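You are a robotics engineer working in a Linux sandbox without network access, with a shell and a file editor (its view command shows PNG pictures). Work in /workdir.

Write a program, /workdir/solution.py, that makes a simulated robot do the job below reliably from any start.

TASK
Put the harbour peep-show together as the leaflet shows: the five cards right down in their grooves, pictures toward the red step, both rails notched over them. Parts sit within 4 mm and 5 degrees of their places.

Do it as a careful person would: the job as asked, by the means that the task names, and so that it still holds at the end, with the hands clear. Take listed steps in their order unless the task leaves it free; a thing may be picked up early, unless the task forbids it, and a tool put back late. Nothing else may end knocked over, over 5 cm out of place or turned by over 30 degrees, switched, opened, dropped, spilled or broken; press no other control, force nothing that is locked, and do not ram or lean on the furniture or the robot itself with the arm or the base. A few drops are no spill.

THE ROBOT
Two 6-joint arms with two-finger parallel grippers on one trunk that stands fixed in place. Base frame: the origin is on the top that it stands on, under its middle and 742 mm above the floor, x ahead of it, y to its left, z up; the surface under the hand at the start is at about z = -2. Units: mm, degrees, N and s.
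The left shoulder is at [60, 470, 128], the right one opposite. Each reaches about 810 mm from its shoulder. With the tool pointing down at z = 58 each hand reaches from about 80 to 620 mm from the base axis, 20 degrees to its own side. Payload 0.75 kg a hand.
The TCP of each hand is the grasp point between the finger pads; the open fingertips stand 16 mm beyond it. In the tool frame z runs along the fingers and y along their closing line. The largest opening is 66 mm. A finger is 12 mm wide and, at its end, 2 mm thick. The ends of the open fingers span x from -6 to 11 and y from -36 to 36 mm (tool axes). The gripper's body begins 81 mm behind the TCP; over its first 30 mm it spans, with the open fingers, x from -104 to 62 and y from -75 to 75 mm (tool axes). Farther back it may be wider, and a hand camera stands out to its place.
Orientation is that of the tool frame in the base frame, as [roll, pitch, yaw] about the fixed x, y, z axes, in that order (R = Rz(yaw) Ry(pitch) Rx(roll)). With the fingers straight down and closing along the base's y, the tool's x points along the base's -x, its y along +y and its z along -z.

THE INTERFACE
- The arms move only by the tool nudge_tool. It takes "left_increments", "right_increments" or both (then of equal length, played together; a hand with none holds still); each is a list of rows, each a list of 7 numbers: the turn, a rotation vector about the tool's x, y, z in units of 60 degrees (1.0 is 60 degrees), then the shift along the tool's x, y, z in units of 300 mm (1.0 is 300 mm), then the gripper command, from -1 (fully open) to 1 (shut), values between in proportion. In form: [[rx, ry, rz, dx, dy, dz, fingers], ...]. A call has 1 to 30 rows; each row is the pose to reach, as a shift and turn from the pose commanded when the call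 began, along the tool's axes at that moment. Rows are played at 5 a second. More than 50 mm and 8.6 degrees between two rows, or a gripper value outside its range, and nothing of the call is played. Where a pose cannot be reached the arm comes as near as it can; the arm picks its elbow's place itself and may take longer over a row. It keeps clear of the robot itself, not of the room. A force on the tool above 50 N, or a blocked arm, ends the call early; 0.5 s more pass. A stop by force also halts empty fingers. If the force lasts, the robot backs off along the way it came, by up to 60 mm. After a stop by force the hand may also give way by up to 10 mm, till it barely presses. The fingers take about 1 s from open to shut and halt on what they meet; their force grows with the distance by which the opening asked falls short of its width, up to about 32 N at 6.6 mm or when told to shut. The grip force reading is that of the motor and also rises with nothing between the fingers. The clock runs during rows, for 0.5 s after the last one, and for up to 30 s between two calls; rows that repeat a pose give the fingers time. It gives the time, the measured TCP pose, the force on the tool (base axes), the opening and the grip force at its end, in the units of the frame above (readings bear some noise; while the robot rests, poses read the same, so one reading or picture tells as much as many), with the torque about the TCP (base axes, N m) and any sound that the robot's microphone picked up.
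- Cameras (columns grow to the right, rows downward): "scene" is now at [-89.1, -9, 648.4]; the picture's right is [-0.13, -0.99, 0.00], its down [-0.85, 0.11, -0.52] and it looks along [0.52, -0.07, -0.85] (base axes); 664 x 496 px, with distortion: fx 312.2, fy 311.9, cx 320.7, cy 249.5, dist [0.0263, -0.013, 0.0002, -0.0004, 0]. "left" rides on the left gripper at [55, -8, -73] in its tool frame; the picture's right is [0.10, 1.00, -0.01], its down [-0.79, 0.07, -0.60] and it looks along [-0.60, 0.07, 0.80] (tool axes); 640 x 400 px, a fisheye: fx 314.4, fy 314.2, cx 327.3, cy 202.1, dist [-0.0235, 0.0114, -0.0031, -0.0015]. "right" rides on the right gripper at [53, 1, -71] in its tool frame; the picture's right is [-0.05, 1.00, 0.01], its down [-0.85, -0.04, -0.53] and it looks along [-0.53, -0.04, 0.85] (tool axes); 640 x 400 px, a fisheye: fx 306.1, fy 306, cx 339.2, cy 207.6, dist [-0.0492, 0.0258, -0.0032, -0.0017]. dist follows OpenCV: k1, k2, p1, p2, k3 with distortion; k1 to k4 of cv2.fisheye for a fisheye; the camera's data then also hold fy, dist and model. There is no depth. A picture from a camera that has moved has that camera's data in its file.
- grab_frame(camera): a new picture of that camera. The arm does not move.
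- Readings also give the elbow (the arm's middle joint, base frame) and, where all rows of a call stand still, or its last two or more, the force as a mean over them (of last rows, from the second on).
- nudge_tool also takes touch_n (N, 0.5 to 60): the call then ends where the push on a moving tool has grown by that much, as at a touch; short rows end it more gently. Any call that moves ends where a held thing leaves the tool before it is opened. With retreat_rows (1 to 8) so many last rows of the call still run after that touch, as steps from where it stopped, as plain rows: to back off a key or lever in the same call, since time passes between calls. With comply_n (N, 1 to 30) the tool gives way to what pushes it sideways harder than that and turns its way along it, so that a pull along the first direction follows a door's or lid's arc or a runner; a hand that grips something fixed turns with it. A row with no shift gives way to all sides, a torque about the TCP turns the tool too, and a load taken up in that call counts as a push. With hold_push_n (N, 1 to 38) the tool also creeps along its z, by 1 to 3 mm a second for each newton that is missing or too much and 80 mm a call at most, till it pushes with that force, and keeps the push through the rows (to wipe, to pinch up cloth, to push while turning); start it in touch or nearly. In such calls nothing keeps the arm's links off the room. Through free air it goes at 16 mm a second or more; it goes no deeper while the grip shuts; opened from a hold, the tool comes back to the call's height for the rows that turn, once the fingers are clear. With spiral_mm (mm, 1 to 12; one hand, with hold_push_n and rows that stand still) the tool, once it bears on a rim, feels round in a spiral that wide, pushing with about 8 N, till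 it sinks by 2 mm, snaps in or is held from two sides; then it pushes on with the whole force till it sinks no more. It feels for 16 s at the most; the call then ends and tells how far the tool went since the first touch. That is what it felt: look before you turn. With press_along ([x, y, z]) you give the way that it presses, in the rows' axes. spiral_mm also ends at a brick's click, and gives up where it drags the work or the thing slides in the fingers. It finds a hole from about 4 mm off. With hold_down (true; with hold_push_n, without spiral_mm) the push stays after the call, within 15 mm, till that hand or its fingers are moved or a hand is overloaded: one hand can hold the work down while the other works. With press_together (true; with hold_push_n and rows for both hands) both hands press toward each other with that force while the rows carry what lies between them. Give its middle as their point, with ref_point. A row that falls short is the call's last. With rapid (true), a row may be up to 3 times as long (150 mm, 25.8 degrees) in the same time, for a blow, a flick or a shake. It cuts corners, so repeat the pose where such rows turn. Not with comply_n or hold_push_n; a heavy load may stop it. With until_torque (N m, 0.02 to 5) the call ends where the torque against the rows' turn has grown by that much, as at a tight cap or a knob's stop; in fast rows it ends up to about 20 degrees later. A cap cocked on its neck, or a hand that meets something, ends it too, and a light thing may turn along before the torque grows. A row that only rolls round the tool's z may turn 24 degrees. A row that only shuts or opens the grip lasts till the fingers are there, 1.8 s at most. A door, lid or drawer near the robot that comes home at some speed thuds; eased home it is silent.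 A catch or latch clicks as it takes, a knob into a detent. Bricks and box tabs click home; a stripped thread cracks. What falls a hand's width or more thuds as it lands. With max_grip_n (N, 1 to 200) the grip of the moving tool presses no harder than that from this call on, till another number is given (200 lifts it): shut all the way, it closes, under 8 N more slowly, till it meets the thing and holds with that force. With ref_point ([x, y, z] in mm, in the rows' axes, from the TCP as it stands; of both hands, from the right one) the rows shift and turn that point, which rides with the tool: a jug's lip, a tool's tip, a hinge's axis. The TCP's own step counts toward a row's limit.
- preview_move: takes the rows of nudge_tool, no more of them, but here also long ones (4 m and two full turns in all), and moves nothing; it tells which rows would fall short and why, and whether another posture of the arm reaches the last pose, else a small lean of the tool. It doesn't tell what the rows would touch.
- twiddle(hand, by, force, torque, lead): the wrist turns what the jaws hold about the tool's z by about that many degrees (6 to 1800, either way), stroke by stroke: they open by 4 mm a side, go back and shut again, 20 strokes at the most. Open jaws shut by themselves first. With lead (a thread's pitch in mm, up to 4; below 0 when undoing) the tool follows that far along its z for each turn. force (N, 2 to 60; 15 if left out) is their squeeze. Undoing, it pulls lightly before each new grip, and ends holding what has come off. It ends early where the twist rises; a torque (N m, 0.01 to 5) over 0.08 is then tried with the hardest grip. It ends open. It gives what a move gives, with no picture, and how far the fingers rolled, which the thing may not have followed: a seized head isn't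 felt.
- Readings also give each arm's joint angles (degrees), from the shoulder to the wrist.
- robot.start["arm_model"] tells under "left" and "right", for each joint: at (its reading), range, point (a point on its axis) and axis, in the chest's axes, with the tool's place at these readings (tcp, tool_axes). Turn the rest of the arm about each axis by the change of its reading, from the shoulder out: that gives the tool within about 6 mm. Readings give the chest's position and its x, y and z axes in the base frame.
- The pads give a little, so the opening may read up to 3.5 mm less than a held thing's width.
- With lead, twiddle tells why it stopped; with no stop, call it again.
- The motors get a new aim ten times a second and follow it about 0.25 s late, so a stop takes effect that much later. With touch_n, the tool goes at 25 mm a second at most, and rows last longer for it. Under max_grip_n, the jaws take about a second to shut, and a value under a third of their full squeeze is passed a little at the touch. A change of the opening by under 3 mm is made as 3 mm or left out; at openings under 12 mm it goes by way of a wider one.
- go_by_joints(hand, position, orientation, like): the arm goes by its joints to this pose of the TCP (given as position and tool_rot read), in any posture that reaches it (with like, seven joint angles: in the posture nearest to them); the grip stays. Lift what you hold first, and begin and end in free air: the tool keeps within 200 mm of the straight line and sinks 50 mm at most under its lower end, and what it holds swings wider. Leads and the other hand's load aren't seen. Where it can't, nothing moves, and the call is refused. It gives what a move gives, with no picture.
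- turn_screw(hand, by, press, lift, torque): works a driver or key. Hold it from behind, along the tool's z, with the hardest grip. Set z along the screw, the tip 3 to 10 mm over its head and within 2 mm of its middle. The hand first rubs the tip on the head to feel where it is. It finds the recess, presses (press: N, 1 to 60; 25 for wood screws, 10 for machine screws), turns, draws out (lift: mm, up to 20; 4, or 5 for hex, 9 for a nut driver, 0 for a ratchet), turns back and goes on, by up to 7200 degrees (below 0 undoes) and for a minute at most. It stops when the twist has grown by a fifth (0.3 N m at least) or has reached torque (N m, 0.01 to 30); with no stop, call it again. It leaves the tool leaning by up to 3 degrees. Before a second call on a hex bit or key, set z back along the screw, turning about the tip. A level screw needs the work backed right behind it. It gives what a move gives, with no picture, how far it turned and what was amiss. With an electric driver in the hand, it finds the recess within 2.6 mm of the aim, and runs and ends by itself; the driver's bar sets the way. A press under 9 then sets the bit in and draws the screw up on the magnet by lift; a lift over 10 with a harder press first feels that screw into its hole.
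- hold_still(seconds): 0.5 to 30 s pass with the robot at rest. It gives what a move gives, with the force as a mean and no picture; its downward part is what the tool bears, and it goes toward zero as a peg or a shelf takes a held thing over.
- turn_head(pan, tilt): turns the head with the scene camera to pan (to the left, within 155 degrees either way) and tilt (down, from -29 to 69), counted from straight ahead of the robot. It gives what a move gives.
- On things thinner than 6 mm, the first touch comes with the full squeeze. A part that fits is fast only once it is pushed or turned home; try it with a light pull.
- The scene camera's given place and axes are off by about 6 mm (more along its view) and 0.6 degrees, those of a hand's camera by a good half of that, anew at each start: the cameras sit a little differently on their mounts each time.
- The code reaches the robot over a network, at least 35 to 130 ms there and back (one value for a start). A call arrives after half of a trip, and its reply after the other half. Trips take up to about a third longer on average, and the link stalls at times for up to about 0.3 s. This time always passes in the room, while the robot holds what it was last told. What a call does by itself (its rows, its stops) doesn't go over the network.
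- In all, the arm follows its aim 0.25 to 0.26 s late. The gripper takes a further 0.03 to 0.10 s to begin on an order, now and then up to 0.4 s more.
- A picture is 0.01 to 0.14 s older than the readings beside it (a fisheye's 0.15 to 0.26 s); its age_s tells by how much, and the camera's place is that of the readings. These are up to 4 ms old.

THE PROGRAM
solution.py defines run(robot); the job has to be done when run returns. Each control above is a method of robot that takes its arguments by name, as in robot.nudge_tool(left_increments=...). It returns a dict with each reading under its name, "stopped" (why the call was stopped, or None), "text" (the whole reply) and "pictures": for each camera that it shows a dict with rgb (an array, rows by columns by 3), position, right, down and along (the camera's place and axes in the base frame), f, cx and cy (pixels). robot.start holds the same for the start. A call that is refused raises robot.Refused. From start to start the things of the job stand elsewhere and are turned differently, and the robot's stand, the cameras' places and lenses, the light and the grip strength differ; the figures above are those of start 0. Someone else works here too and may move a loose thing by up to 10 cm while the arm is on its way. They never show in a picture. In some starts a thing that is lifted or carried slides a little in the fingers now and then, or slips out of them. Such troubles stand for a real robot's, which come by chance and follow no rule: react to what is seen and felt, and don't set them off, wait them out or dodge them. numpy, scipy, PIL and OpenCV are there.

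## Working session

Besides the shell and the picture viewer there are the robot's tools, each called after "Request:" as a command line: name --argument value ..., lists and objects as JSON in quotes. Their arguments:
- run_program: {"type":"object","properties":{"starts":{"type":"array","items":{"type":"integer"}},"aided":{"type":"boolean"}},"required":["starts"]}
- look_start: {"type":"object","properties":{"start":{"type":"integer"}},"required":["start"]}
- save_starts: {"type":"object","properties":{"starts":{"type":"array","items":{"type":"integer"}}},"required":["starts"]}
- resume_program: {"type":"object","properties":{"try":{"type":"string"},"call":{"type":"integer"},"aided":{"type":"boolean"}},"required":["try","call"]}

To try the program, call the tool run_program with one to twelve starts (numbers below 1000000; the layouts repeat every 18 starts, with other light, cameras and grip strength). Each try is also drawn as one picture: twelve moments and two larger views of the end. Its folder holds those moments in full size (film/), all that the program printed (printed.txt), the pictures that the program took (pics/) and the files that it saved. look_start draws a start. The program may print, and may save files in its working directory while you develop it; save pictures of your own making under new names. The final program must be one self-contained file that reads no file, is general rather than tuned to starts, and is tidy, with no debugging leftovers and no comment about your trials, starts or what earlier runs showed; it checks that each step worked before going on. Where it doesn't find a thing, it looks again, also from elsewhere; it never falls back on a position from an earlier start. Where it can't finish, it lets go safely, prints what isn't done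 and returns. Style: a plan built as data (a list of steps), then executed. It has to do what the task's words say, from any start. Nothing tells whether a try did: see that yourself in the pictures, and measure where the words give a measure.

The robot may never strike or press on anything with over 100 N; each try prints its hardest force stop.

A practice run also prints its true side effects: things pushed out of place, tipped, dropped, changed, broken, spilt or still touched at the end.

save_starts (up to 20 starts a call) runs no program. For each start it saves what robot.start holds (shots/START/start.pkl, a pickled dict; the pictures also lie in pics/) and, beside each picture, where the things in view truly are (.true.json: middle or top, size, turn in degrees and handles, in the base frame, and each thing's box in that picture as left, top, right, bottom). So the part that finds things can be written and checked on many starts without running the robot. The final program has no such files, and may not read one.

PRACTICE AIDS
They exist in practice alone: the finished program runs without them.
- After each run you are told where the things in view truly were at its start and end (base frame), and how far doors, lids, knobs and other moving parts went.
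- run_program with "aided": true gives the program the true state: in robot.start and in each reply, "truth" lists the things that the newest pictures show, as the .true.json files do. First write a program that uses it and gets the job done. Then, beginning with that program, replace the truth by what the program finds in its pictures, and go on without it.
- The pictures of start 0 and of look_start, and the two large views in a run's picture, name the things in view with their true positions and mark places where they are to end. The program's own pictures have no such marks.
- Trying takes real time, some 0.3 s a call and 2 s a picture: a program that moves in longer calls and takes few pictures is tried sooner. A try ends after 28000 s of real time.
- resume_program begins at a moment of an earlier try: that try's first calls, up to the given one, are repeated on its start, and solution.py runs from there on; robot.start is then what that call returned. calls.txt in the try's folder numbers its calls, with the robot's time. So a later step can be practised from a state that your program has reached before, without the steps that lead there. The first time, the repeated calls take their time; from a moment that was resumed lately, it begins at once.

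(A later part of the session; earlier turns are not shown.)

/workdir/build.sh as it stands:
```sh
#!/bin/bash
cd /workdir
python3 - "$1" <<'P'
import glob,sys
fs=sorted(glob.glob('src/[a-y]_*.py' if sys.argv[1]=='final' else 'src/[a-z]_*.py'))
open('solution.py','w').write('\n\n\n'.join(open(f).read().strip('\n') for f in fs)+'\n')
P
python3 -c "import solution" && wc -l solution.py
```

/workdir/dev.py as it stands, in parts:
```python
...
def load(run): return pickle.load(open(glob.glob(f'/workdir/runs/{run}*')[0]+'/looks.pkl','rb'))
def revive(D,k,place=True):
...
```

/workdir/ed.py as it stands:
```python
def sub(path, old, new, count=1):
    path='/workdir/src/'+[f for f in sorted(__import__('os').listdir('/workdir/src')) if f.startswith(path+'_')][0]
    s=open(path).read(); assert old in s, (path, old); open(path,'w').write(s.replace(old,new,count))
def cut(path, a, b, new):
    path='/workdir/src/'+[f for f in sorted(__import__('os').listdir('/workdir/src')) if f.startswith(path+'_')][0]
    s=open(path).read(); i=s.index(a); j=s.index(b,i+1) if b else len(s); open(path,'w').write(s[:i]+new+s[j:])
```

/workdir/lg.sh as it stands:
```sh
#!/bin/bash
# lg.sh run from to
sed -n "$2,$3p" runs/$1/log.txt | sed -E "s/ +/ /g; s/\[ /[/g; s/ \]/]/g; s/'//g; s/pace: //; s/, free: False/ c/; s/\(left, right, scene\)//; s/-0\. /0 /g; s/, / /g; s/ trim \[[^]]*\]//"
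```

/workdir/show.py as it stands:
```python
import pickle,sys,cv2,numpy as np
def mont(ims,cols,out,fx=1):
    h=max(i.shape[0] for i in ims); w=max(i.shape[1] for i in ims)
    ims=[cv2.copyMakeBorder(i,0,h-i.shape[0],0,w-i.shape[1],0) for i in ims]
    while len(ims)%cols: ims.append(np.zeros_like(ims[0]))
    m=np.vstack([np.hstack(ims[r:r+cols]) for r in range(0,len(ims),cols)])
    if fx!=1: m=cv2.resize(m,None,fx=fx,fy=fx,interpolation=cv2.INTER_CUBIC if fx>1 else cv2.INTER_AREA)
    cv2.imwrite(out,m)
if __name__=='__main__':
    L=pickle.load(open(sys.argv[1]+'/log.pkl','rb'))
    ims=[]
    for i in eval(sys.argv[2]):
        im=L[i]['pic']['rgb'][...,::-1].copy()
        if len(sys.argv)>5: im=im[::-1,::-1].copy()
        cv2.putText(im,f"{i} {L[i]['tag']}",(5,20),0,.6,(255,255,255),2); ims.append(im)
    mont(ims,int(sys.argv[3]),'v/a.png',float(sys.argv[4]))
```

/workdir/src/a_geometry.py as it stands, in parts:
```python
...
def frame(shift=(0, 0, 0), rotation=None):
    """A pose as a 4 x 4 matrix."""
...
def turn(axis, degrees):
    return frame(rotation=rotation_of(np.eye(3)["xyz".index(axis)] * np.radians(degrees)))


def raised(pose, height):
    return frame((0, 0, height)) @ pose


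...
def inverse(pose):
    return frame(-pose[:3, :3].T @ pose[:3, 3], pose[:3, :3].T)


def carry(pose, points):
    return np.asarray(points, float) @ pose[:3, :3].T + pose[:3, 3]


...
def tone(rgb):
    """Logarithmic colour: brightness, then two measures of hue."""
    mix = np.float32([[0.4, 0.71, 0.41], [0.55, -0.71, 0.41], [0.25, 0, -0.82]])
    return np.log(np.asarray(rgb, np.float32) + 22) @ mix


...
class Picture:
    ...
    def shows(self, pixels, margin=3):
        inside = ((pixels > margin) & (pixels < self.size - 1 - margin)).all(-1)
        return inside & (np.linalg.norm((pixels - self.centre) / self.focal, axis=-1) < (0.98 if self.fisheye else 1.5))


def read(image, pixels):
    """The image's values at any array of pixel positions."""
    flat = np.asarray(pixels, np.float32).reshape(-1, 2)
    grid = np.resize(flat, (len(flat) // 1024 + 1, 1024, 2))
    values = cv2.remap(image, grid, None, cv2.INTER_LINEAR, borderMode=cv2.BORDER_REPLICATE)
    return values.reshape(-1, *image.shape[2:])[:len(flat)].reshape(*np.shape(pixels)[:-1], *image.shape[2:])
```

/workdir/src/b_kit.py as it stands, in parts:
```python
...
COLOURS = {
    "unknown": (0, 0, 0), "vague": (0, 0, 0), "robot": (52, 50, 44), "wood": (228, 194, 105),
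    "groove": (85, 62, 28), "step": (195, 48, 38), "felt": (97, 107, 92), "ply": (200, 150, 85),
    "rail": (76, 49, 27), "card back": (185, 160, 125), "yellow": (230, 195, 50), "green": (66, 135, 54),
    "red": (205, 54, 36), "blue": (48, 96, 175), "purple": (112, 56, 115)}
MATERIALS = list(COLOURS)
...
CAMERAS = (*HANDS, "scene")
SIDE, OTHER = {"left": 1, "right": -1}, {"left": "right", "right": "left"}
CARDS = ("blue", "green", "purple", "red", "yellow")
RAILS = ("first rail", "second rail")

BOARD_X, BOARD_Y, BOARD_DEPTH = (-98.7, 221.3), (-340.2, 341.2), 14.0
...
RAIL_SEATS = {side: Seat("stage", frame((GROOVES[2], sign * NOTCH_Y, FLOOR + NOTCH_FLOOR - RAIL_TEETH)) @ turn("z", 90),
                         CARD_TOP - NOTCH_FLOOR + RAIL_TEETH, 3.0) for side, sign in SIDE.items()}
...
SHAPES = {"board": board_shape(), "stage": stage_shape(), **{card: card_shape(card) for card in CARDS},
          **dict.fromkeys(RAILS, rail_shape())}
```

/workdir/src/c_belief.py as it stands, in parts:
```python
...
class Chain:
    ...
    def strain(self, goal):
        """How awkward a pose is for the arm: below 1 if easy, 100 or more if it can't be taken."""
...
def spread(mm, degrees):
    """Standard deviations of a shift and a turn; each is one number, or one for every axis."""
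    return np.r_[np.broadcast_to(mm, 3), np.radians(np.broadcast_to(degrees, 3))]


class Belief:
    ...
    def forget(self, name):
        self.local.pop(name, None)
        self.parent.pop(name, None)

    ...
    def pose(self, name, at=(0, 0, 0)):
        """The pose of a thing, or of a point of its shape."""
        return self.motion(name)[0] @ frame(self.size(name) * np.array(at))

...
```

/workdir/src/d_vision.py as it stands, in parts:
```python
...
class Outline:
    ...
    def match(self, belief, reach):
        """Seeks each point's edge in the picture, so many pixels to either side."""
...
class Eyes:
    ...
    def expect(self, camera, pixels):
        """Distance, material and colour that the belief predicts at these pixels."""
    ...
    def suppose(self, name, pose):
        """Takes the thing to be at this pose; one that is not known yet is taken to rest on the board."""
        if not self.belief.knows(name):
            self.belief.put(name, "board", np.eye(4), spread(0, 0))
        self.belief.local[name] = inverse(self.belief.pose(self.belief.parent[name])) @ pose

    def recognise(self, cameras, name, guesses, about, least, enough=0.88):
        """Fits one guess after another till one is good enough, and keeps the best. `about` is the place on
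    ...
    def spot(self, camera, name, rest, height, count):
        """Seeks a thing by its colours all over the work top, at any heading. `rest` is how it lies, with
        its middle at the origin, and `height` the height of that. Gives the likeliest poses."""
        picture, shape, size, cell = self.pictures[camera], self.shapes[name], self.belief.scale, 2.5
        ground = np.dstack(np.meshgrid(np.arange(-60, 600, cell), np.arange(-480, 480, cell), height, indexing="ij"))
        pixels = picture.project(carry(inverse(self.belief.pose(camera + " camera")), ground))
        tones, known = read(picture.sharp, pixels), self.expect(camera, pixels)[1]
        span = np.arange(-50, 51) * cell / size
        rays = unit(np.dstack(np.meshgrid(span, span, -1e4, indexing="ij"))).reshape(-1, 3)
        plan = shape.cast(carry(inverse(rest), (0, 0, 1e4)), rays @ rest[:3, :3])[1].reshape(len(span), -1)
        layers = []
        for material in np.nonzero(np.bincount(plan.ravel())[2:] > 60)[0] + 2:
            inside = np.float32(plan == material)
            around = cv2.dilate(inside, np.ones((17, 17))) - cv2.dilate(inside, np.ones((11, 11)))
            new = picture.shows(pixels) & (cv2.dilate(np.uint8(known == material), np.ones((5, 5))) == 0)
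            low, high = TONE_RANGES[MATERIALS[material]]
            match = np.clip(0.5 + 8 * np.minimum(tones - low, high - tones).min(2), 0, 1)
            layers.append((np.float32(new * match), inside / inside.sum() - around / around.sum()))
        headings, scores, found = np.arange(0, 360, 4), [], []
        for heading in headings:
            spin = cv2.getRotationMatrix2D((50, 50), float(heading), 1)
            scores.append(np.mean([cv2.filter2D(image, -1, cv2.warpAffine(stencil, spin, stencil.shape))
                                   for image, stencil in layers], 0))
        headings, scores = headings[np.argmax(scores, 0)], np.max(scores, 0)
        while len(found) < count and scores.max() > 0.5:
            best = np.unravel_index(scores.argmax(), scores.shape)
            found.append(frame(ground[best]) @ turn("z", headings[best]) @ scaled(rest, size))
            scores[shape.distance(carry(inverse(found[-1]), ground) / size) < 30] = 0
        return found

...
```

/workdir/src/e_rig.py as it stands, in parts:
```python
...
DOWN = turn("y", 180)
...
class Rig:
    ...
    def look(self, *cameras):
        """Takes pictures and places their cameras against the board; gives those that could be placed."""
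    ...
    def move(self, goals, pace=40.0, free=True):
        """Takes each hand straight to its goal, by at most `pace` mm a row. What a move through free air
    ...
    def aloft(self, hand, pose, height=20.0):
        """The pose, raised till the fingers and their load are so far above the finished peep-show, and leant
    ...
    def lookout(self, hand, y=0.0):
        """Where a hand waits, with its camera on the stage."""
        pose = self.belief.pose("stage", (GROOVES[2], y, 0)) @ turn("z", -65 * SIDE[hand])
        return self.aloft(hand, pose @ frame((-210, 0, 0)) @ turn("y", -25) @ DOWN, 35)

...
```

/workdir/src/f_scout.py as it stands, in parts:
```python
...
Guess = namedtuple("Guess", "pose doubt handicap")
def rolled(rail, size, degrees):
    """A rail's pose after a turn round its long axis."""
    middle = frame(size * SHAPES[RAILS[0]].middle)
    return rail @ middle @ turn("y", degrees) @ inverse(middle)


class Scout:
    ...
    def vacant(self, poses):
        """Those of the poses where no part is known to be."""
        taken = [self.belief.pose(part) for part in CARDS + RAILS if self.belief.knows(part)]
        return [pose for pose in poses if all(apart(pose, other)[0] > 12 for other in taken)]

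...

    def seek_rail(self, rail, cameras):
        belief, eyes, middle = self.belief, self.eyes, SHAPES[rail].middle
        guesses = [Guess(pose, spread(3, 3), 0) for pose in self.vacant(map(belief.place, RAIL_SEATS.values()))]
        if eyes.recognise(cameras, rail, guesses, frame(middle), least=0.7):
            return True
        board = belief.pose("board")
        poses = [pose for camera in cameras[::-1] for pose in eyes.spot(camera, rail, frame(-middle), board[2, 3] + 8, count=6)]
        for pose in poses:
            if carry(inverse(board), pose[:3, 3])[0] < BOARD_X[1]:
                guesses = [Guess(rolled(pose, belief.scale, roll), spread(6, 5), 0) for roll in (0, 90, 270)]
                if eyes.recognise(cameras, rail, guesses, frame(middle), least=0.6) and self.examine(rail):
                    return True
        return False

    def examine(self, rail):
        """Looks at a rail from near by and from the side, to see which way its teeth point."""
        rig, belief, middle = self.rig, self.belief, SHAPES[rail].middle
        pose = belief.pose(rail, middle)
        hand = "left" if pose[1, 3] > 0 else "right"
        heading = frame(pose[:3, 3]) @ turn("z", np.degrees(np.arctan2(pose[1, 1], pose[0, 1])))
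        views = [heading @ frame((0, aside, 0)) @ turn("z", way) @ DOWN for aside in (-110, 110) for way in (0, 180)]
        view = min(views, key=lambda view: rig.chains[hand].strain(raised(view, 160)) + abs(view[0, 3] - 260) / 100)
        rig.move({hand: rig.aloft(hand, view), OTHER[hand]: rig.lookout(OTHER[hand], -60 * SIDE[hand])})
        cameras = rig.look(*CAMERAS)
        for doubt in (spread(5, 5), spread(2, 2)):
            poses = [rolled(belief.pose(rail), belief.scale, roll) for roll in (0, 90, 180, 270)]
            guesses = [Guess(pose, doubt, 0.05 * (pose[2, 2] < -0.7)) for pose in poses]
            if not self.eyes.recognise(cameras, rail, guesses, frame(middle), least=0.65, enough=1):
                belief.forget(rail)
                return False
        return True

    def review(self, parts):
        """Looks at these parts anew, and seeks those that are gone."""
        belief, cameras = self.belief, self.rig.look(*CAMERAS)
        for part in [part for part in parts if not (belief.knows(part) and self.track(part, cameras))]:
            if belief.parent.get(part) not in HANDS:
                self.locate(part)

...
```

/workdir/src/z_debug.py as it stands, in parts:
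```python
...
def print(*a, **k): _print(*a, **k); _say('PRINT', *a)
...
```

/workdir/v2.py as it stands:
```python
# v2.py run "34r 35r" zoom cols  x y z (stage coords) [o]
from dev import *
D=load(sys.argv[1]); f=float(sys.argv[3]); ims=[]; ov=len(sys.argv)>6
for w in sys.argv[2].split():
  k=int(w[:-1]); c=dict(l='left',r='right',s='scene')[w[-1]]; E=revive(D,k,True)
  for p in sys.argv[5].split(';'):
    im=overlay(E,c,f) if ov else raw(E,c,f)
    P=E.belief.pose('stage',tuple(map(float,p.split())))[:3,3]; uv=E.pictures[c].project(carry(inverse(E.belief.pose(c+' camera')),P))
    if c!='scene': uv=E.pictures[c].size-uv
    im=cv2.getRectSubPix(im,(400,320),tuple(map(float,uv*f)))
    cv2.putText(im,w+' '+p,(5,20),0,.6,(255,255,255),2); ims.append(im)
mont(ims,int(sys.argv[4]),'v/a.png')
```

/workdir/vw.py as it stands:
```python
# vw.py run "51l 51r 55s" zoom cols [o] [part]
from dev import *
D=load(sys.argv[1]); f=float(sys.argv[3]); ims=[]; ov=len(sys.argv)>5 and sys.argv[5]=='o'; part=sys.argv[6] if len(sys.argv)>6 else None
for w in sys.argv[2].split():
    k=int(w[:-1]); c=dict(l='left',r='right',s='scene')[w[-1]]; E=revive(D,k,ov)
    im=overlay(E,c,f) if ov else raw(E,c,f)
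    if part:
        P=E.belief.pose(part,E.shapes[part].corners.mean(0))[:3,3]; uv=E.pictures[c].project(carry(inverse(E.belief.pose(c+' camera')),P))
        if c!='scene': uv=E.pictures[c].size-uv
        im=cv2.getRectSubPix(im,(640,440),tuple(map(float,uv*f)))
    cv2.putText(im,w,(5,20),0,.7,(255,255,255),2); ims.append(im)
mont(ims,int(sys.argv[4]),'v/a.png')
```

View /workdir/v/a.png

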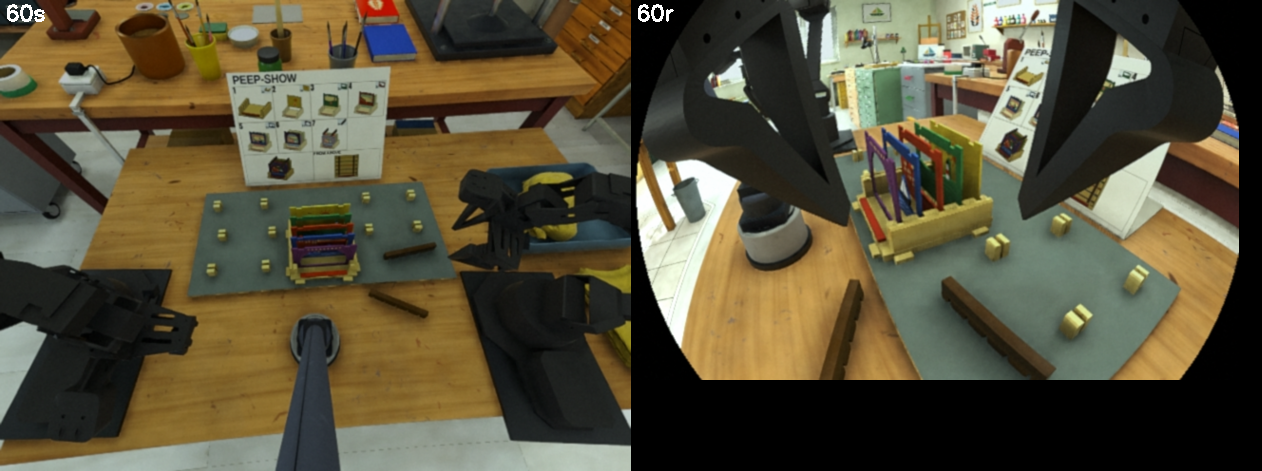

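```bash
cd /workdir && cat > t19.py <<'E'
from dev import *
from multiprocessing import Pool
def one(r):
    D=load(r[5:]); L=D['looks']
    k=next(i for i,l in enumerate(L) if 'first rail' in l['belief']['local'])-1
    k2=max(i for i,l in enumerate(L) if all(l['belief']['parent'].get(n)=='board' for n in RAILS))
    loc={n:L[k2]['belief']['local'][n] for n in RAILS}
    if '63' in r: loc=one('runs/012_start27')['loc']
    E=revive(D,k); o=dict(r=r,loc=loc,D=dict(start=D['start'],looks=[L[k]]))
    for n in RAILS: E.suppose(n,E.belief.pose('board')@loc[n])
    for c in CAMERAS:
        pic=E.pictures[c]; px=np.dstack(np.meshgrid(*(np.arange(0,s,1.) for s in pic.size))); m=E.expect(c,px)[1]*pic.shows(px)
        mk={n:cv2.erode(np.uint8(m==MATERIALS.index(n)),np.ones((kk,kk)))>0 for n,kk in (('wood',3),('rail',3),('felt',7))}
        mk['table']=(cv2.dilate(np.uint8(mk['felt']),np.ones((61,61)))>0)&(m==0)
        o[c]={n:np.median(pic.sharp[v&(pic.black<.5)],0) if v.sum()>20 else np.full(3,np.nan) for n,v in mk.items()}
        o[c]['blk']=np.full(3,pic.black[mk['rail']].mean() if mk['rail'].sum()>20 else np.nan)
    return o
R=Pool(2).map(one,sorted(glob.glob('runs/01[237]*'))); pickle.dump(R,open('t19.pkl','wb'))
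for c in ('scene','right'):
    for n in ('felt','wood','rail','table','blk'):
        v=np.array([o[c][n] for o in R]); w=v-np.array([o[c]['felt'] for o in R])
        print(c,n,np.nanmin(v,0),np.nanmedian(v,0),np.nanmax(v,0),'rel',np.nanmin(w,0),np.nanmax(w,0), [o[c][n] for o in R if '63' in o['r']][0])
print({n:tone(COLOURS[n]) for n in ('felt','wood','rail')})
E
python3 t19.py 2>&1 | grep -v Warn | cut -c1-200
```

```text
scene felt [ 5.49 -0.12  0.  ] [ 5.83 -0.05  0.06] [6.04 0.03 0.19] rel [0. 0. 0.] [0. 0. 0.] [ 5.49 -0.1   0.02]
scene wood [5.63 0.01 0.35] [5.97 0.1  0.44] [6.18 0.19 0.69] rel [0.08 0.12 0.27] [0.19 0.2  0.56] [5.63 0.03 0.47]
scene rail [4.63 0.13 0.31] [5.01 0.22 0.49] [5.23 0.33 0.86] rel [-1.06  0.21  0.23] [-0.71  0.36  0.71] [4.68 0.16 0.54]
scene table [5.65 0.06 0.31] [6.1  0.16 0.55] [6.39 0.25 0.93] rel [0.05 0.14 0.29] [0.47 0.31 0.89] [5.65 0.15 0.58]
scene blk [0. 0. 0.] [0. 0. 0.] [0.01 0.01 0.01] rel [-6.04 -0.03 -0.19] [-5.49  0.12 -0.  ] [0. 0. 0.]
right felt [ 5.74 -0.11 -0.05] [ 5.94 -0.06  0.08] [6.22 0.   0.15] rel [0. 0. 0.] [0. 0. 0.] [ 5.81 -0.1   0.04]
right wood [5.71 0.04 0.41] [5.86 0.11 0.53] [6.13 0.21 0.72] rel [-0.13  0.14  0.34] [0.05 0.22 0.62] [5.75 0.06 0.49]
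right rail [4.97 0.11 0.27] [5.17 0.19 0.39] [5.5  0.29 0.63] rel [-0.97  0.2   0.2 ] [-0.64  0.32  0.55] [5.11 0.14 0.39]
right table [5.86 0.03 0.27] [6.04 0.12 0.43] [6.32 0.25 0.84] rel [0.05 0.1  0.18] [0.39 0.3  0.72] [5.86 0.13 0.43]
right blk [0. 0. 0.] [0. 0. 0.] [0.03 0.03 0.03] rel [-6.22 -0.   -0.15] [-5.74  0.13  0.05] [0. 0. 0.]
{'felt': array([ 5.77, -0.06,  0.07], dtype=float32), 'wood': array([6.38, 0.1 , 0.5 ], dtype=float32), 'rail': array([5.15, 0.23, 0.44], dtype=float32)}
```

```bash
cd /workdir && python3 - <<'E'
import glob,re
for f in sorted(glob.glob('runs/01[237]*/log.txt')):
    L=open(f).read().split('\n'); out=[]; i0=next(i for i,l in enumerate(L) if 'al first rail' in l); i1=next(i for i,l in enumerate(L) if re.match('CHOOSE.*rail',l))
    for i in range(i0,i1):
        if 'LOOK' in L[i] and ' mv ' in L[i-1]:
            pre=[float(l.split()[3]) for l in L[i-5:i-2] if ' al ' in l]; v=[float(l.split()[3]) for l in L[i+5:i+9] if ' al ' in l]
            if len(v)==4: out.append(f'{max(pre):.2f}>{max(v):.2f}/{sorted(v)[-2]:.2f}'.replace('0.','.'))
    print(f[14:16],*out,end='; ')
E
python3 vw.py 017_start63 "59s 58r" 2 2 o "first rail"
```

```text
21 .96>.96/.71 .93>.94/.72; 27 .95>.97/.78 .95>.96/.75; 29 .95>.99/.73 .91>.96/.75; 30 .98>.91/.75 .96>.98/.75; 31 .95>.96/.68 .95>.95/.74; 32 .96>.96/.75 .94>.19/.18 .98>.97/.74; 34 .97>.96/.71 .99>.97/.71; 35 .93>.92/.68 .83>.95/.73; 36 .94>.96/.76 .89>.95/.77; 37 .99>.95/.71 .94>.94/.66; 38 .94>.96/.78 .91>.91/.67; 40 .95>.93/.72 .93>.94/.72; 41 .87>.88/.75 .96>.95/.77; 42 .89>.90/.62 .97>.95/.73; 43 .94>.92/.71 .98>.94/.68; 44 .96>.94/.70 .92>.94/.73; 46 .95>.97/.71 .93>.93/.76; 51 .95>.93/.76 .71>.93/.78; 54 .96>.97/.72 .80>.94/.72; 55 .97>.97/.71 .90>.92/.67; 56 .96>.94/.70 .94>.97/.75; 57 .95>.95/.74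 .95>.92/.73; 58 .88>.96/.78 .89>.96/.74; 59 .84>.89/.69 .95>.95/.77; 60 .97>.95/.64 .91>.92/.68; 61 .96>.95/.68 .85>.95/.70; 62 .95>.95/.75 .92>.95/.75; 63 .75>.70/.62; 64 .97>.96/.74 .90>.90/.73; 65 .98>.98/.74 .90>.96/.77; 66 .98>.96/.74 .96>.96/.76; 67 .96>.98/.66 .89>.91/.68; 68 .95>.95/.74 .72>.96/.76; 69 .95>.93/.70 .86>.93/.65; 
```

View /workdir/v/a.png

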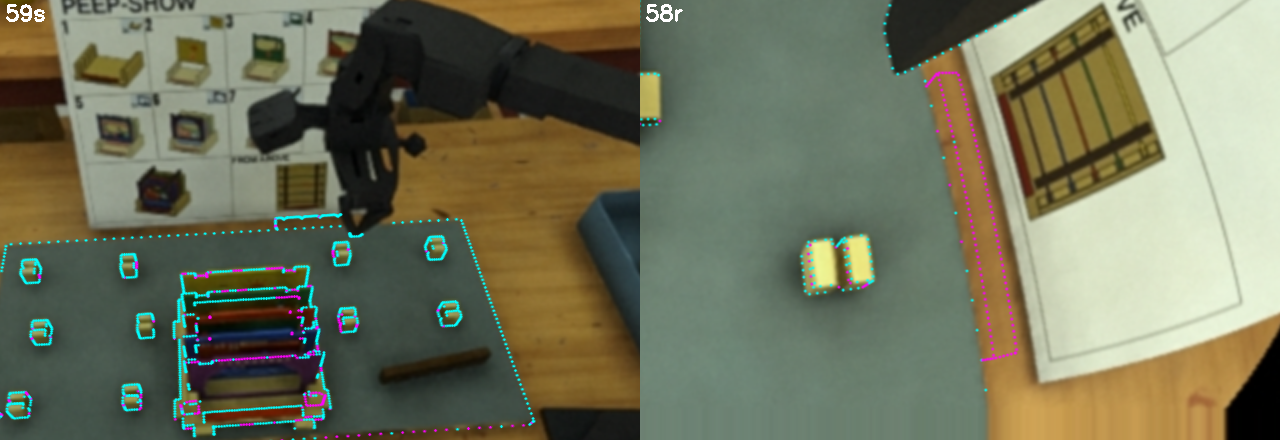

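```bash
cd /workdir && python3 - <<'E'
from ed import *
sub('d','''        span = np.arange(-50, 51) * cell / size
''','''        felt = picture.shows(pixels) & (known == MATERIALS.index("felt")) & (read(picture.black, pixels) < 0.5)
        if felt.sum() > 500:
            tones += tone(COLOURS["felt"]) - np.median(tones[felt], 0)
        span = np.arange(-50, 51) * cell / size
''')
sub('d','''its middle at the origin, and `height` the height of that. Gives the likeliest poses."""''','''its middle at the origin, and `height` the height of that. Once the board is known, its felt serves
        as the colour standard. Gives the likeliest poses."""''')
cut('f','    def seek_rail(','    def review(','''    def seek_rail(self, rail, cameras):
        """Tries the free seats on the cards, then what looks like a rail between the arms' bases and the leaflet."""
        belief, eyes, middle = self.belief, self.eyes, SHAPES[rail].middle
        guesses = [Guess(pose, spread(3, 3), 0) for pose in self.vacant(map(belief.place, RAIL_SEATS.values()))]
        if eyes.recognise(cameras, rail, guesses, frame(middle), least=0.7):
            return True
        back = belief.pose("board", (BOARD_X[1] - 25, 0, 0))
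        for camera in cameras[::-1]:
            for pose in eyes.spot(camera, rail, frame(-middle), back[2, 3] + 8, count=6):
                room = min(np.linalg.norm(pose[:2, 3] - chain.shoulder[:2]) for chain in self.rig.chains.values())
                if carry(inverse(back), pose[:3, 3])[0] > 0 or room < 160:
                    continue
                guesses = [Guess(rolled(pose, belief.scale, roll), spread(6, 5), 0) for roll in (0, 90, 270)]
                if eyes.recognise(cameras, rail, guesses, frame(middle), least=0.6) and self.examine(rail):
                    return True
        return False

    def examine(self, rail):
        """Looks from near by and from the side whether this is a rail, and which way its teeth point."""
        rig, belief, middle = self.rig, self.belief, SHAPES[rail].middle
        pose, place = belief.pose(rail), belief.pose(rail, middle)[:3, 3]
        belief.forget(rail)
        hand = "left" if place[1] > 0 else "right"
        heading = frame(place) @ turn("z", np.degrees(np.arctan2(pose[1, 1], pose[0, 1])))
        views = [heading @ frame((0, aside, 0)) @ turn("z", way) @ DOWN for aside in (-110, 110) for way in (0, 180)]
        view = min(views, key=lambda view: rig.chains[hand].strain(raised(view, 160)) + abs(view[0, 3] - 260) / 100)
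        rig.move({hand: rig.aloft(hand, view), OTHER[hand]: rig.lookout(OTHER[hand], -60 * SIDE[hand])})
        cameras = rig.look(*CAMERAS)
        for doubt, least in ((spread(5, 5), 0.6), (spread(2, 2), 0.8)):
            poses = [rolled(pose, belief.scale, roll) for roll in (0, 90, 180, 270)]
            guesses = [Guess(pose, doubt, 0.05 * (pose[2, 2] < -0.7)) for pose in poses]
            if not self.eyes.recognise(cameras, rail, guesses, frame(middle), least, enough=1):
                belief.forget(rail)
                return False
            pose = belief.pose(rail)
        return True

''')
E
cat > t20.py <<'E'
from dev import *
for o in pickle.load(open('t19.pkl','rb')):
    E=revive(o['D'],0); B=E.belief; true=[B.pose('board')@l@frame(B.scale*SHAPES[n].middle) for n,l in o['loc'].items()]
    found=E.spot('scene',RAILS[0],frame(-SHAPES[RAILS[0]].middle),B.pose('board')[2,3]+8,6)
    print(o['r'][-2:],''.join('*' if any(np.linalg.norm((p-t)[:2,3])<25 for t in true) else '-' for p in found),end='; ')
E
python3 t20.py; echo; for f in runs/01[237]*/log.txt; do grep -m2 "al first rail" $f; grep -m2 "al second rail" $f; done | awk '{print $4}' | sort -r | head -5 | tr '\n' ' '; n=$(grep -n "al second rail 0.19" runs/012_start32/log.txt | head -1| cut -d: -f1); ./lg.sh 012_start32 $((n-12)) $((n+12)) | awk '/ al /{printf "%s %s; ", substr($2,1,1), $4; next}{print substr($0,1,90)}'
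```

```text
21 **---; 27 *-*---; 29 **---; 30 **-; 31 **--; 32 **-; 34 **; 35 **--; 36 **; 37 **--; 38 **----; 40 **---; 41 **-; 42 **--; 43 **---; 44 **--; 46 **--; 51 **----; 54 **; 55 **--; 56 *-*--; 57 **--; 58 *-*---; 59 **---; 60 **-; 61 **----; 62 **---; 63 **----; 64 **--; 65 **--; 66 **--; 67 **--; 68 **----; 69 **----; 
0.31 0.28 0.27 0.27 0.27 s 0.04; s 0.94;  mv t277 r [303. -331. 173.] err [1.1 0.6 1.5] [1.1 -0.2 0.2] F [-3.7 -1.6 -2.2] o 65.6 
 mv t277 l [156. 196. 188.] err [-1. 0.4 -4.9] [0.8 0.3 0.2] F [-0.5 1.6 1.6] o 66.0 
 LOOK 58  | l:l 1.00 0.0 | r:r 1.00 0.0 | l:s 0.86 0.1 | r:s 0.86 5.9 | s:s 0.88 0.1
s 0.48; s 0.45; s 0.44; s 0.41; s 0.18; s 0.15; s 0.15; s 0.19; s 0.13; s 0.15; s 0.08; s 0.07; s 0.11;  mv t285 l [400. 280. 264.] err [4.4 0.3 -1.9] [-0.9 1. -0.2] F [-6.4 3.5 -4.8] o 66.0 
 mv t285 r [400. -280. 264.] err [1.3 -1.5 0.3] [0.3 -0.4 -0.3] F [-5.1 -3.3 -3.9] o 65.6 
 LOOK 59  | l:l 0.99 0.0 | r:r 0.95 0.0 | l:s 0.85 2.6 | r:s 0.85 6.7 | s:s 0.89 0.1
s 0.11; s 0.12; s 0.98;  mv t291 r [307. -297. 174.] err [-1.6 1.3 7.1] [0.5 0.1 0.3] F [5.0 4.0 1.6] o 65.6 
```

```bash
cd /workdir && python3 - <<'E'
from ed import *
sub('f','((spread(5, 5), 0.6), (spread(2, 2), 0.8))','((spread((5, 20, 5), 5), 0.6), (spread(2, 2), 0.8))')
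E
n=$(grep -n "INSERT red" runs/017_start61/log.txt | head -1| cut -d: -f1); ./lg.sh 017_start61 $((n+10)) $((n+72)) | grep -v "^ al" | sed 's/{.*//; s/|.*//' | cut -c1-90; python3 v2.py 017_start61 "33r 34r" 7 2 "6 -72 48;6 72 48" o
```

```text
 mv t143 l [293. -56. 158.] err [0.6 0.2 0.3] [0.1 0.1 0.2] F [4.8 -8.1 2.9] o 2.0 
 LOOK 32  
 miss red [[0.6 1.1 39.5] [0.4 1.1 40.5]]
 mv t145 l [293. -56. 153.] err [-0.3 0.2 -3.4] [0.3 0 -0.3] F [5.8 -10.1 1.7] o 2.0 
 mv t146 l [293. -56. 150.] err [-1.1 -0.1 -0.2] [-0.3 0.1 0.1] F [6.0 -9.5 1.6] o 2.0 
 mv t147 l [293. -56. 147.] err [1.1 -0.6 3.] [-0.5 -0.2 0.1] F [0.4 0.3 1.9] o 2.0 
 mv t149 l [293. -56. 143.] err [2.2 0.1 4.] [-0.5 -0.2 0.1] F [0.4 2.1 4.2] o 2.0 
 mv t150 l [293. -56. 157.] err [-0.2 0. -0.5] [-0.1 -0.1 -0.] F [-4.1 8.4 -3.1] o 2.0 
 LOOK 33  
 miss red [[-0.1 -0.2 38.3] [0.0 -0.2 37.1]]
 mv t152 l [293. -56. 154.] err [0.5 0.4 1.5] [-0.1 0.1 -0.] F [-4.0 8.9 -3.8] o 2.0 
 mv t154 l [293. -56. 150.] err [-0.5 -1.1 1.9] [-0.2 -0.2 -0.1] F [1.7 -1.1 2.6] o 2.0 
 mv t155 l [293. -56. 147.] err [0. -0.8 1.2] [-0.1 -0.2 -0.] F [0.5 -1.7 1.9] o 2.0 
 mv t156 l [293. -56. 144.] err [2.2 0.1 2.3] [-0.1 -0.1 0.1] F [1.2 -1.1 5.4] o 2.0 
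 LOOK 34  
PRINT Could not put card 3 into its groove: the red is not where it was.
 mv t160 l [295. -56. 186.] err [0.2 0. -1.] [0 -0.1 -0.1] F [-6.3 9.2 -3.4] o 2.0 
 mv t161 l [296. -56. 259.] err [0.5 -0.3 -3.6] [0.4 0.2 0.2] F [-5.3 9.0 -6.0] o 2.0 
 mv t164 l [188. 129. 273.] err [-3. 2.4 5.8] [-1.1 -0.4 -0.3] F [2.9 -4.9 2.7] o 2.0 
 mv t164 r [221. -250. 186.] err [-0.8 -1.1 3.4] [0.4 -0.4 -0.1] F [2.2 3.1 -0.6] o 66.0 
 LOOK 35  
INSERT red
 mv t168 l [293. -56. 258.] err [1.8 -1.2 -4.9] [0.5 0.1 0.] F [-5.9 10.0 -5.6] o 2.0 
 mv t168 r [221. -250. 186.] err [1.3 0.3 -3.1] [-0.4 0.4 0.1] F [1.0 -0.7 2.0] o 66.0 
 LOOK 36  
 miss red [[4.3 -9.1 140.1] [4.6 -9.4 130.7]]
 mv t171 l [293. -56. 170.] err [-0.2 -1.1 0.2] [-0.1 0.1 0.] F [1.1 -1.2 3.1] o 2.0 
 LOOK 37  
 miss red [[-0.5 -0.9 51.5] [-0.5 -0.9 52.3]]
 mv t174 l [293. -56. 158.] err [0.6 0.9 -2.5] [0.3 0. 0.] F [5.5 -10.6 1.8] o 2.0 
 LOOK 38  
 miss red [[0.7 1.4 36.7] [0.8 1.4 37.3]]
 mv t176 l [293. -56. 153.] err [-0.4 0.3 -1.7] [0. 0 -0.1] F [2.7 -3.7 -0.6] o 2.0 
 mv t177 l [293. -56. 150.] err [-1.2 0.4 -1.3] [0.1 0.2 -0.1] F [-2.4 5.8 -1.2] o 2.0 
 mv t178 l [293. -56. 147.] err [0.4 -0.1 1.3] [-0.2 0 -0.1] F [2.0 -2.1 2.4] o 2.0 
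 mv t179 l [293. -56. 143.] err [0.6 0.5 1.5] [0 -0.2 -0.] F [0.9 -0.6 2.2] o 2.0 
 LOOK 39  
 miss red [[1.3 0.8 26.1] [0.8 0.8 26.3]]
 mv t181 l [293. -56. 139.] err [1.3 0.9 2.1] [0 -0.4 0.2] F [0.8 -1.3 3.2] o 2.0 
 mv t183 l [293. -56. 134.] err [1.8 1.1 2.3] [-0.1 -0.3 0.3] F [1.6 -0.6 2.3] o 2.0 
 mv t184 l [293. -56. 128.] err [0.3 0.3 1.4] [0. -0.2 0.1] F [-0.4 1.1 1.8] o 2.0 
 mv t186 l [293. -56. 123.] err [-0.3 0.2 2.2] [-0.1 0. 0.] F [0.6 -0.9 2.9] o 2.0 
 mv t187 l [293. -56. 117.] err [0.1 0.4 2.2] [-0.2 0 -0.1] F [0.2 -1.3 2.9] o 2.0 
 LOOK 40  
 miss red [[0.3 -0.3 0.8] [0.4 -0.3 0.1]]
 grip left 16 -> 16.2 0.1 [0.1 -0.2 0.6 0.1 0 -0.1]
 mv t191 l [293. -56. 169.] err [-0.6 -0.1 -1.] [0.1 0.1 -0.2] F [-0.2 0.8 -3.3] o 16.2 
 LOOK 41  
 miss red [[-0.5 -0.1 0.3] [0.2 -0.1 1.3]]
 mv t195 l [188. 129. 186.] err [-1.4 1.5 5.2] [-0.8 -0.3 -0.1] F [2.6 -5.6 1.6] o 66.0 
```

View /workdir/v/a.png

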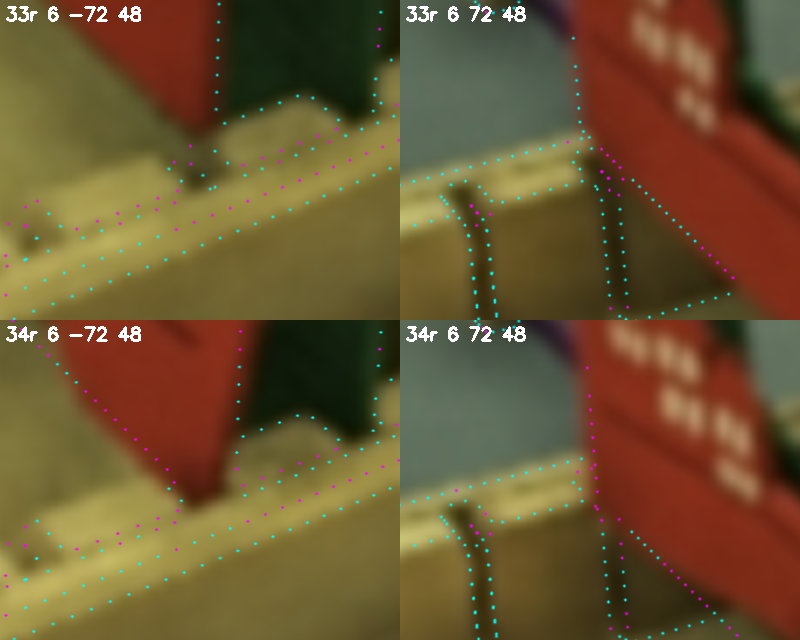

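```bash
cd /workdir && ./build.sh && wc -l src/*.py solution.py && cat src/f_scout.py
```

```text
1556 solution.py
   215 src/a_geometry.py
   109 src/b_kit.py
   184 src/c_belief.py
   281 src/d_vision.py
   135 src/e_rig.py
   147 src/f_scout.py
   101 src/g_grips.py
   241 src/h_job.py
    41 src/i_plan.py
    86 src/z_debug.py
  1556 solution.py
  3096 total
# ---------------------------------------------------------------- finding things

Guess = namedtuple("Guess", "pose doubt handicap")


def rolled(rail, size, degrees):
    """A rail's pose after a turn round its long axis."""
    middle = frame(size * SHAPES[RAILS[0]].middle)
    return rail @ middle @ turn("y", degrees) @ inverse(middle)


class Scout:
    """Finds the stage, the leaflet and the parts, and keeps track of them."""

    IN_HAND = (spread((1, 0.1, 1), (0.15, 1.5, 0.15)), spread((4, 0.3, 4), (1, 6, 1)), spread((14, 0.5, 8), (2, 18, 2)))
    AT_REST = (spread(0.8, 0.8), spread(4, 4), spread((2, 25, 2), 1))

    def __init__(self, rig):
        self.rig, self.belief, self.eyes = rig, rig.belief, rig.eyes

    def viewpoints(self):
        """Looks from where the hands are, then from one place after another."""
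        rig = self.rig
        yield rig.look(*CAMERAS)
        for x, y in ((400, 280), (220, 250), (260, 140), (430, 140)):
            rig.move({hand: rig.aloft(hand, frame((x, side * y, 0)) @ turn("z", -30 * side) @ DOWN, 110)
                      for hand, side in SIDE.items()})
            yield rig.look(*CAMERAS)

    def find_stage(self):
        rig, belief, eyes = self.rig, self.belief, self.eyes
        for name in SHAPES:
            if belief.parent.get(name) not in HANDS:
                belief.forget(name)
        rig.turn_head(0, 58)
        for _ in self.viewpoints():
            for pose in eyes.spot("scene", "stage", frame((0, 0, -18)), 25, count=4):
                belief.put("board", None, pose, spread((9, 7, 6), (0.1, 0.1, 2.5)))
                belief.put("stage", "board", np.eye(4), spread((0.6, 0.6, 0.1), (0.05, 0.05, 0.4)))
                if eyes.align(["scene"], ["board", "stage"], least=0.55) >= 0.55:
                    rig.stand_back()
                    if len(rig.look(*CAMERAS)) < len(CAMERAS):
                        raise Trouble("the cameras do not agree on the stage")
                    return
            belief.forget("stage")
            belief.forget("board")
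        raise Trouble("the stage is not in sight")

    def read_leaflet(self):
        """Gives the cards in the order in which the leaflet puts them in, from the back to the front."""
        rig, eyes = self.rig, self.eyes
        for _ in self.viewpoints():
            sheet = eyes.sheet("scene", self.belief.pose("board") @ EASEL)
            if sheet is not None:
                break
        else:
            raise Trouble("the leaflet is not in sight")
        for hand in sorted(HANDS, key=lambda hand: -SIDE[hand] * sheet[1, 3]):
            order, margin = card_order([self.read_panel(hand, sheet @ frame((0, *spot))) for spot in PANELS])
            rig.stand_back()
            if margin > 0.06:
                return order
        raise Trouble("the leaflet cannot be made out")

    def read_panel(self, hand, panel):
        rig, other = self.rig, OTHER[hand]
        views = [frame(panel[:3, 3]) @ turn("z", -slant * SIDE[hand]) @ turn("y", -48) @ DOWN @ frame((35, 0, -190))
                 for slant in (15, 25, 35, 45, 55)]
        view = min(views, key=lambda view: max(rig.chains[hand].strain(view), 1))
        rig.move({hand: view, other: rig.lookout(other, 120 * SIDE[other])})
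        rig.look(hand)
        return self.eyes.ink(hand, panel)

    def locate(self, part, fresh=True):
        """Seeks a part wherever it can be; unless the pictures have to be fresh, in the newest ones first."""
        self.belief.forget(part)
        seek = self.seek_card if part in CARDS else self.seek_rail
        if not fresh and seek(part, list(self.eyes.pictures)):
            return
        if not any(seek(part, cameras) for cameras in self.viewpoints()):
            raise Trouble(f"the {part} is not in sight")

    def vacant(self, poses):
        """Those of the poses where no part is known to be."""
        taken = [self.belief.pose(part) for part in CARDS + RAILS if self.belief.knows(part)]
        return [pose for pose in poses if all(apart(pose, other)[0] > 12 for other in taken)]

    def seek_card(self, card, cameras):
        """Tries the free holders and grooves, those first that show the card's colour."""
        poses = self.vacant(map(self.belief.place, HOLDER_SEATS + GROOVE_SEATS))
        colouring = np.array([self.eyes.colouring(cameras, card, pose) for pose in poses])
        guesses = [Guess(poses[i] @ turn("z", way), spread((0.5, slide, 0.5), (0.3, 2, 0.3)), colouring.max() - colouring[i])
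                   for i in np.argsort(-colouring) if colouring[i] > colouring.max() - 0.15
                   for way, slide in ((0, 3), (0, 20), (180, 3))]
        return self.eyes.recognise(cameras, card, guesses, np.eye(4), least=0.6, enough=0.78)

    def seek_rail(self, rail, cameras):
        """Tries the free seats on the cards, then what looks like a rail between the arms' bases and the leaflet."""
        belief, eyes, middle = self.belief, self.eyes, SHAPES[rail].middle
        guesses = [Guess(pose, spread(3, 3), 0) for pose in self.vacant(map(belief.place, RAIL_SEATS.values()))]
        if eyes.recognise(cameras, rail, guesses, frame(middle), least=0.7):
            return True
        back = belief.pose("board", (BOARD_X[1] - 25, 0, 0))
        for camera in cameras[::-1]:
            for pose in eyes.spot(camera, rail, frame(-middle), back[2, 3] + 8, count=6):
                room = min(np.linalg.norm(pose[:2, 3] - chain.shoulder[:2]) for chain in self.rig.chains.values())
                if carry(inverse(back), pose[:3, 3])[0] > 0 or room < 160:
                    continue
                guesses = [Guess(rolled(pose, belief.scale, roll), spread(6, 5), 0) for roll in (0, 90, 270)]
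                if eyes.recognise(cameras, rail, guesses, frame(middle), least=0.6) and self.examine(rail):
                    return True
        return False

    def examine(self, rail):
        """Looks from near by and from the side whether this is a rail, and which way its teeth point."""
        rig, belief, middle = self.rig, self.belief, SHAPES[rail].middle
        pose, place = belief.pose(rail), belief.pose(rail, middle)[:3, 3]
        belief.forget(rail)
        hand = "left" if place[1] > 0 else "right"
        heading = frame(place) @ turn("z", np.degrees(np.arctan2(pose[1, 1], pose[0, 1])))
        views = [heading @ frame((0, aside, 0)) @ turn("z", way) @ DOWN for aside in (-110, 110) for way in (0, 180)]
        view = min(views, key=lambda view: rig.chains[hand].strain(raised(view, 160)) + abs(view[0, 3] - 260) / 100)
        rig.move({hand: rig.aloft(hand, view), OTHER[hand]: rig.lookout(OTHER[hand], -60 * SIDE[hand])})
        cameras = rig.look(*CAMERAS)
        for doubt, least in ((spread((5, 20, 5), 5), 0.6), (spread(2, 2), 0.8)):
            poses = [rolled(pose, belief.scale, roll) for roll in (0, 90, 180, 270)]
            guesses = [Guess(pose, doubt, 0.05 * (pose[2, 2] < -0.7)) for pose in poses]
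            if not self.eyes.recognise(cameras, rail, guesses, frame(middle), least, enough=1):
                belief.forget(rail)
                return False
            pose = belief.pose(rail)
        return True

    def review(self, parts):
        """Looks at these parts anew, and seeks those that are gone."""
        belief, cameras = self.belief, self.rig.look(*CAMERAS)
        for part in [part for part in parts if not (belief.knows(part) and self.track(part, cameras))]:
            if belief.parent.get(part) not in HANDS:
                self.locate(part)

    def track(self, part, cameras):
        """Fits a part to the newest pictures, with more and more room to have moved; tells whether it is there."""
        belief = self.belief
        held = belief.parent[part] in HANDS
        about = inverse(belief.local[part]) if held else frame(SHAPES[part].middle)
        guesses = [Guess(belief.pose(part), doubt, 0.03 * i) for i, doubt in enumerate(self.IN_HAND if held else self.AT_REST)]
        return self.eyes.recognise(cameras, part, guesses, about, least=0.55)
```

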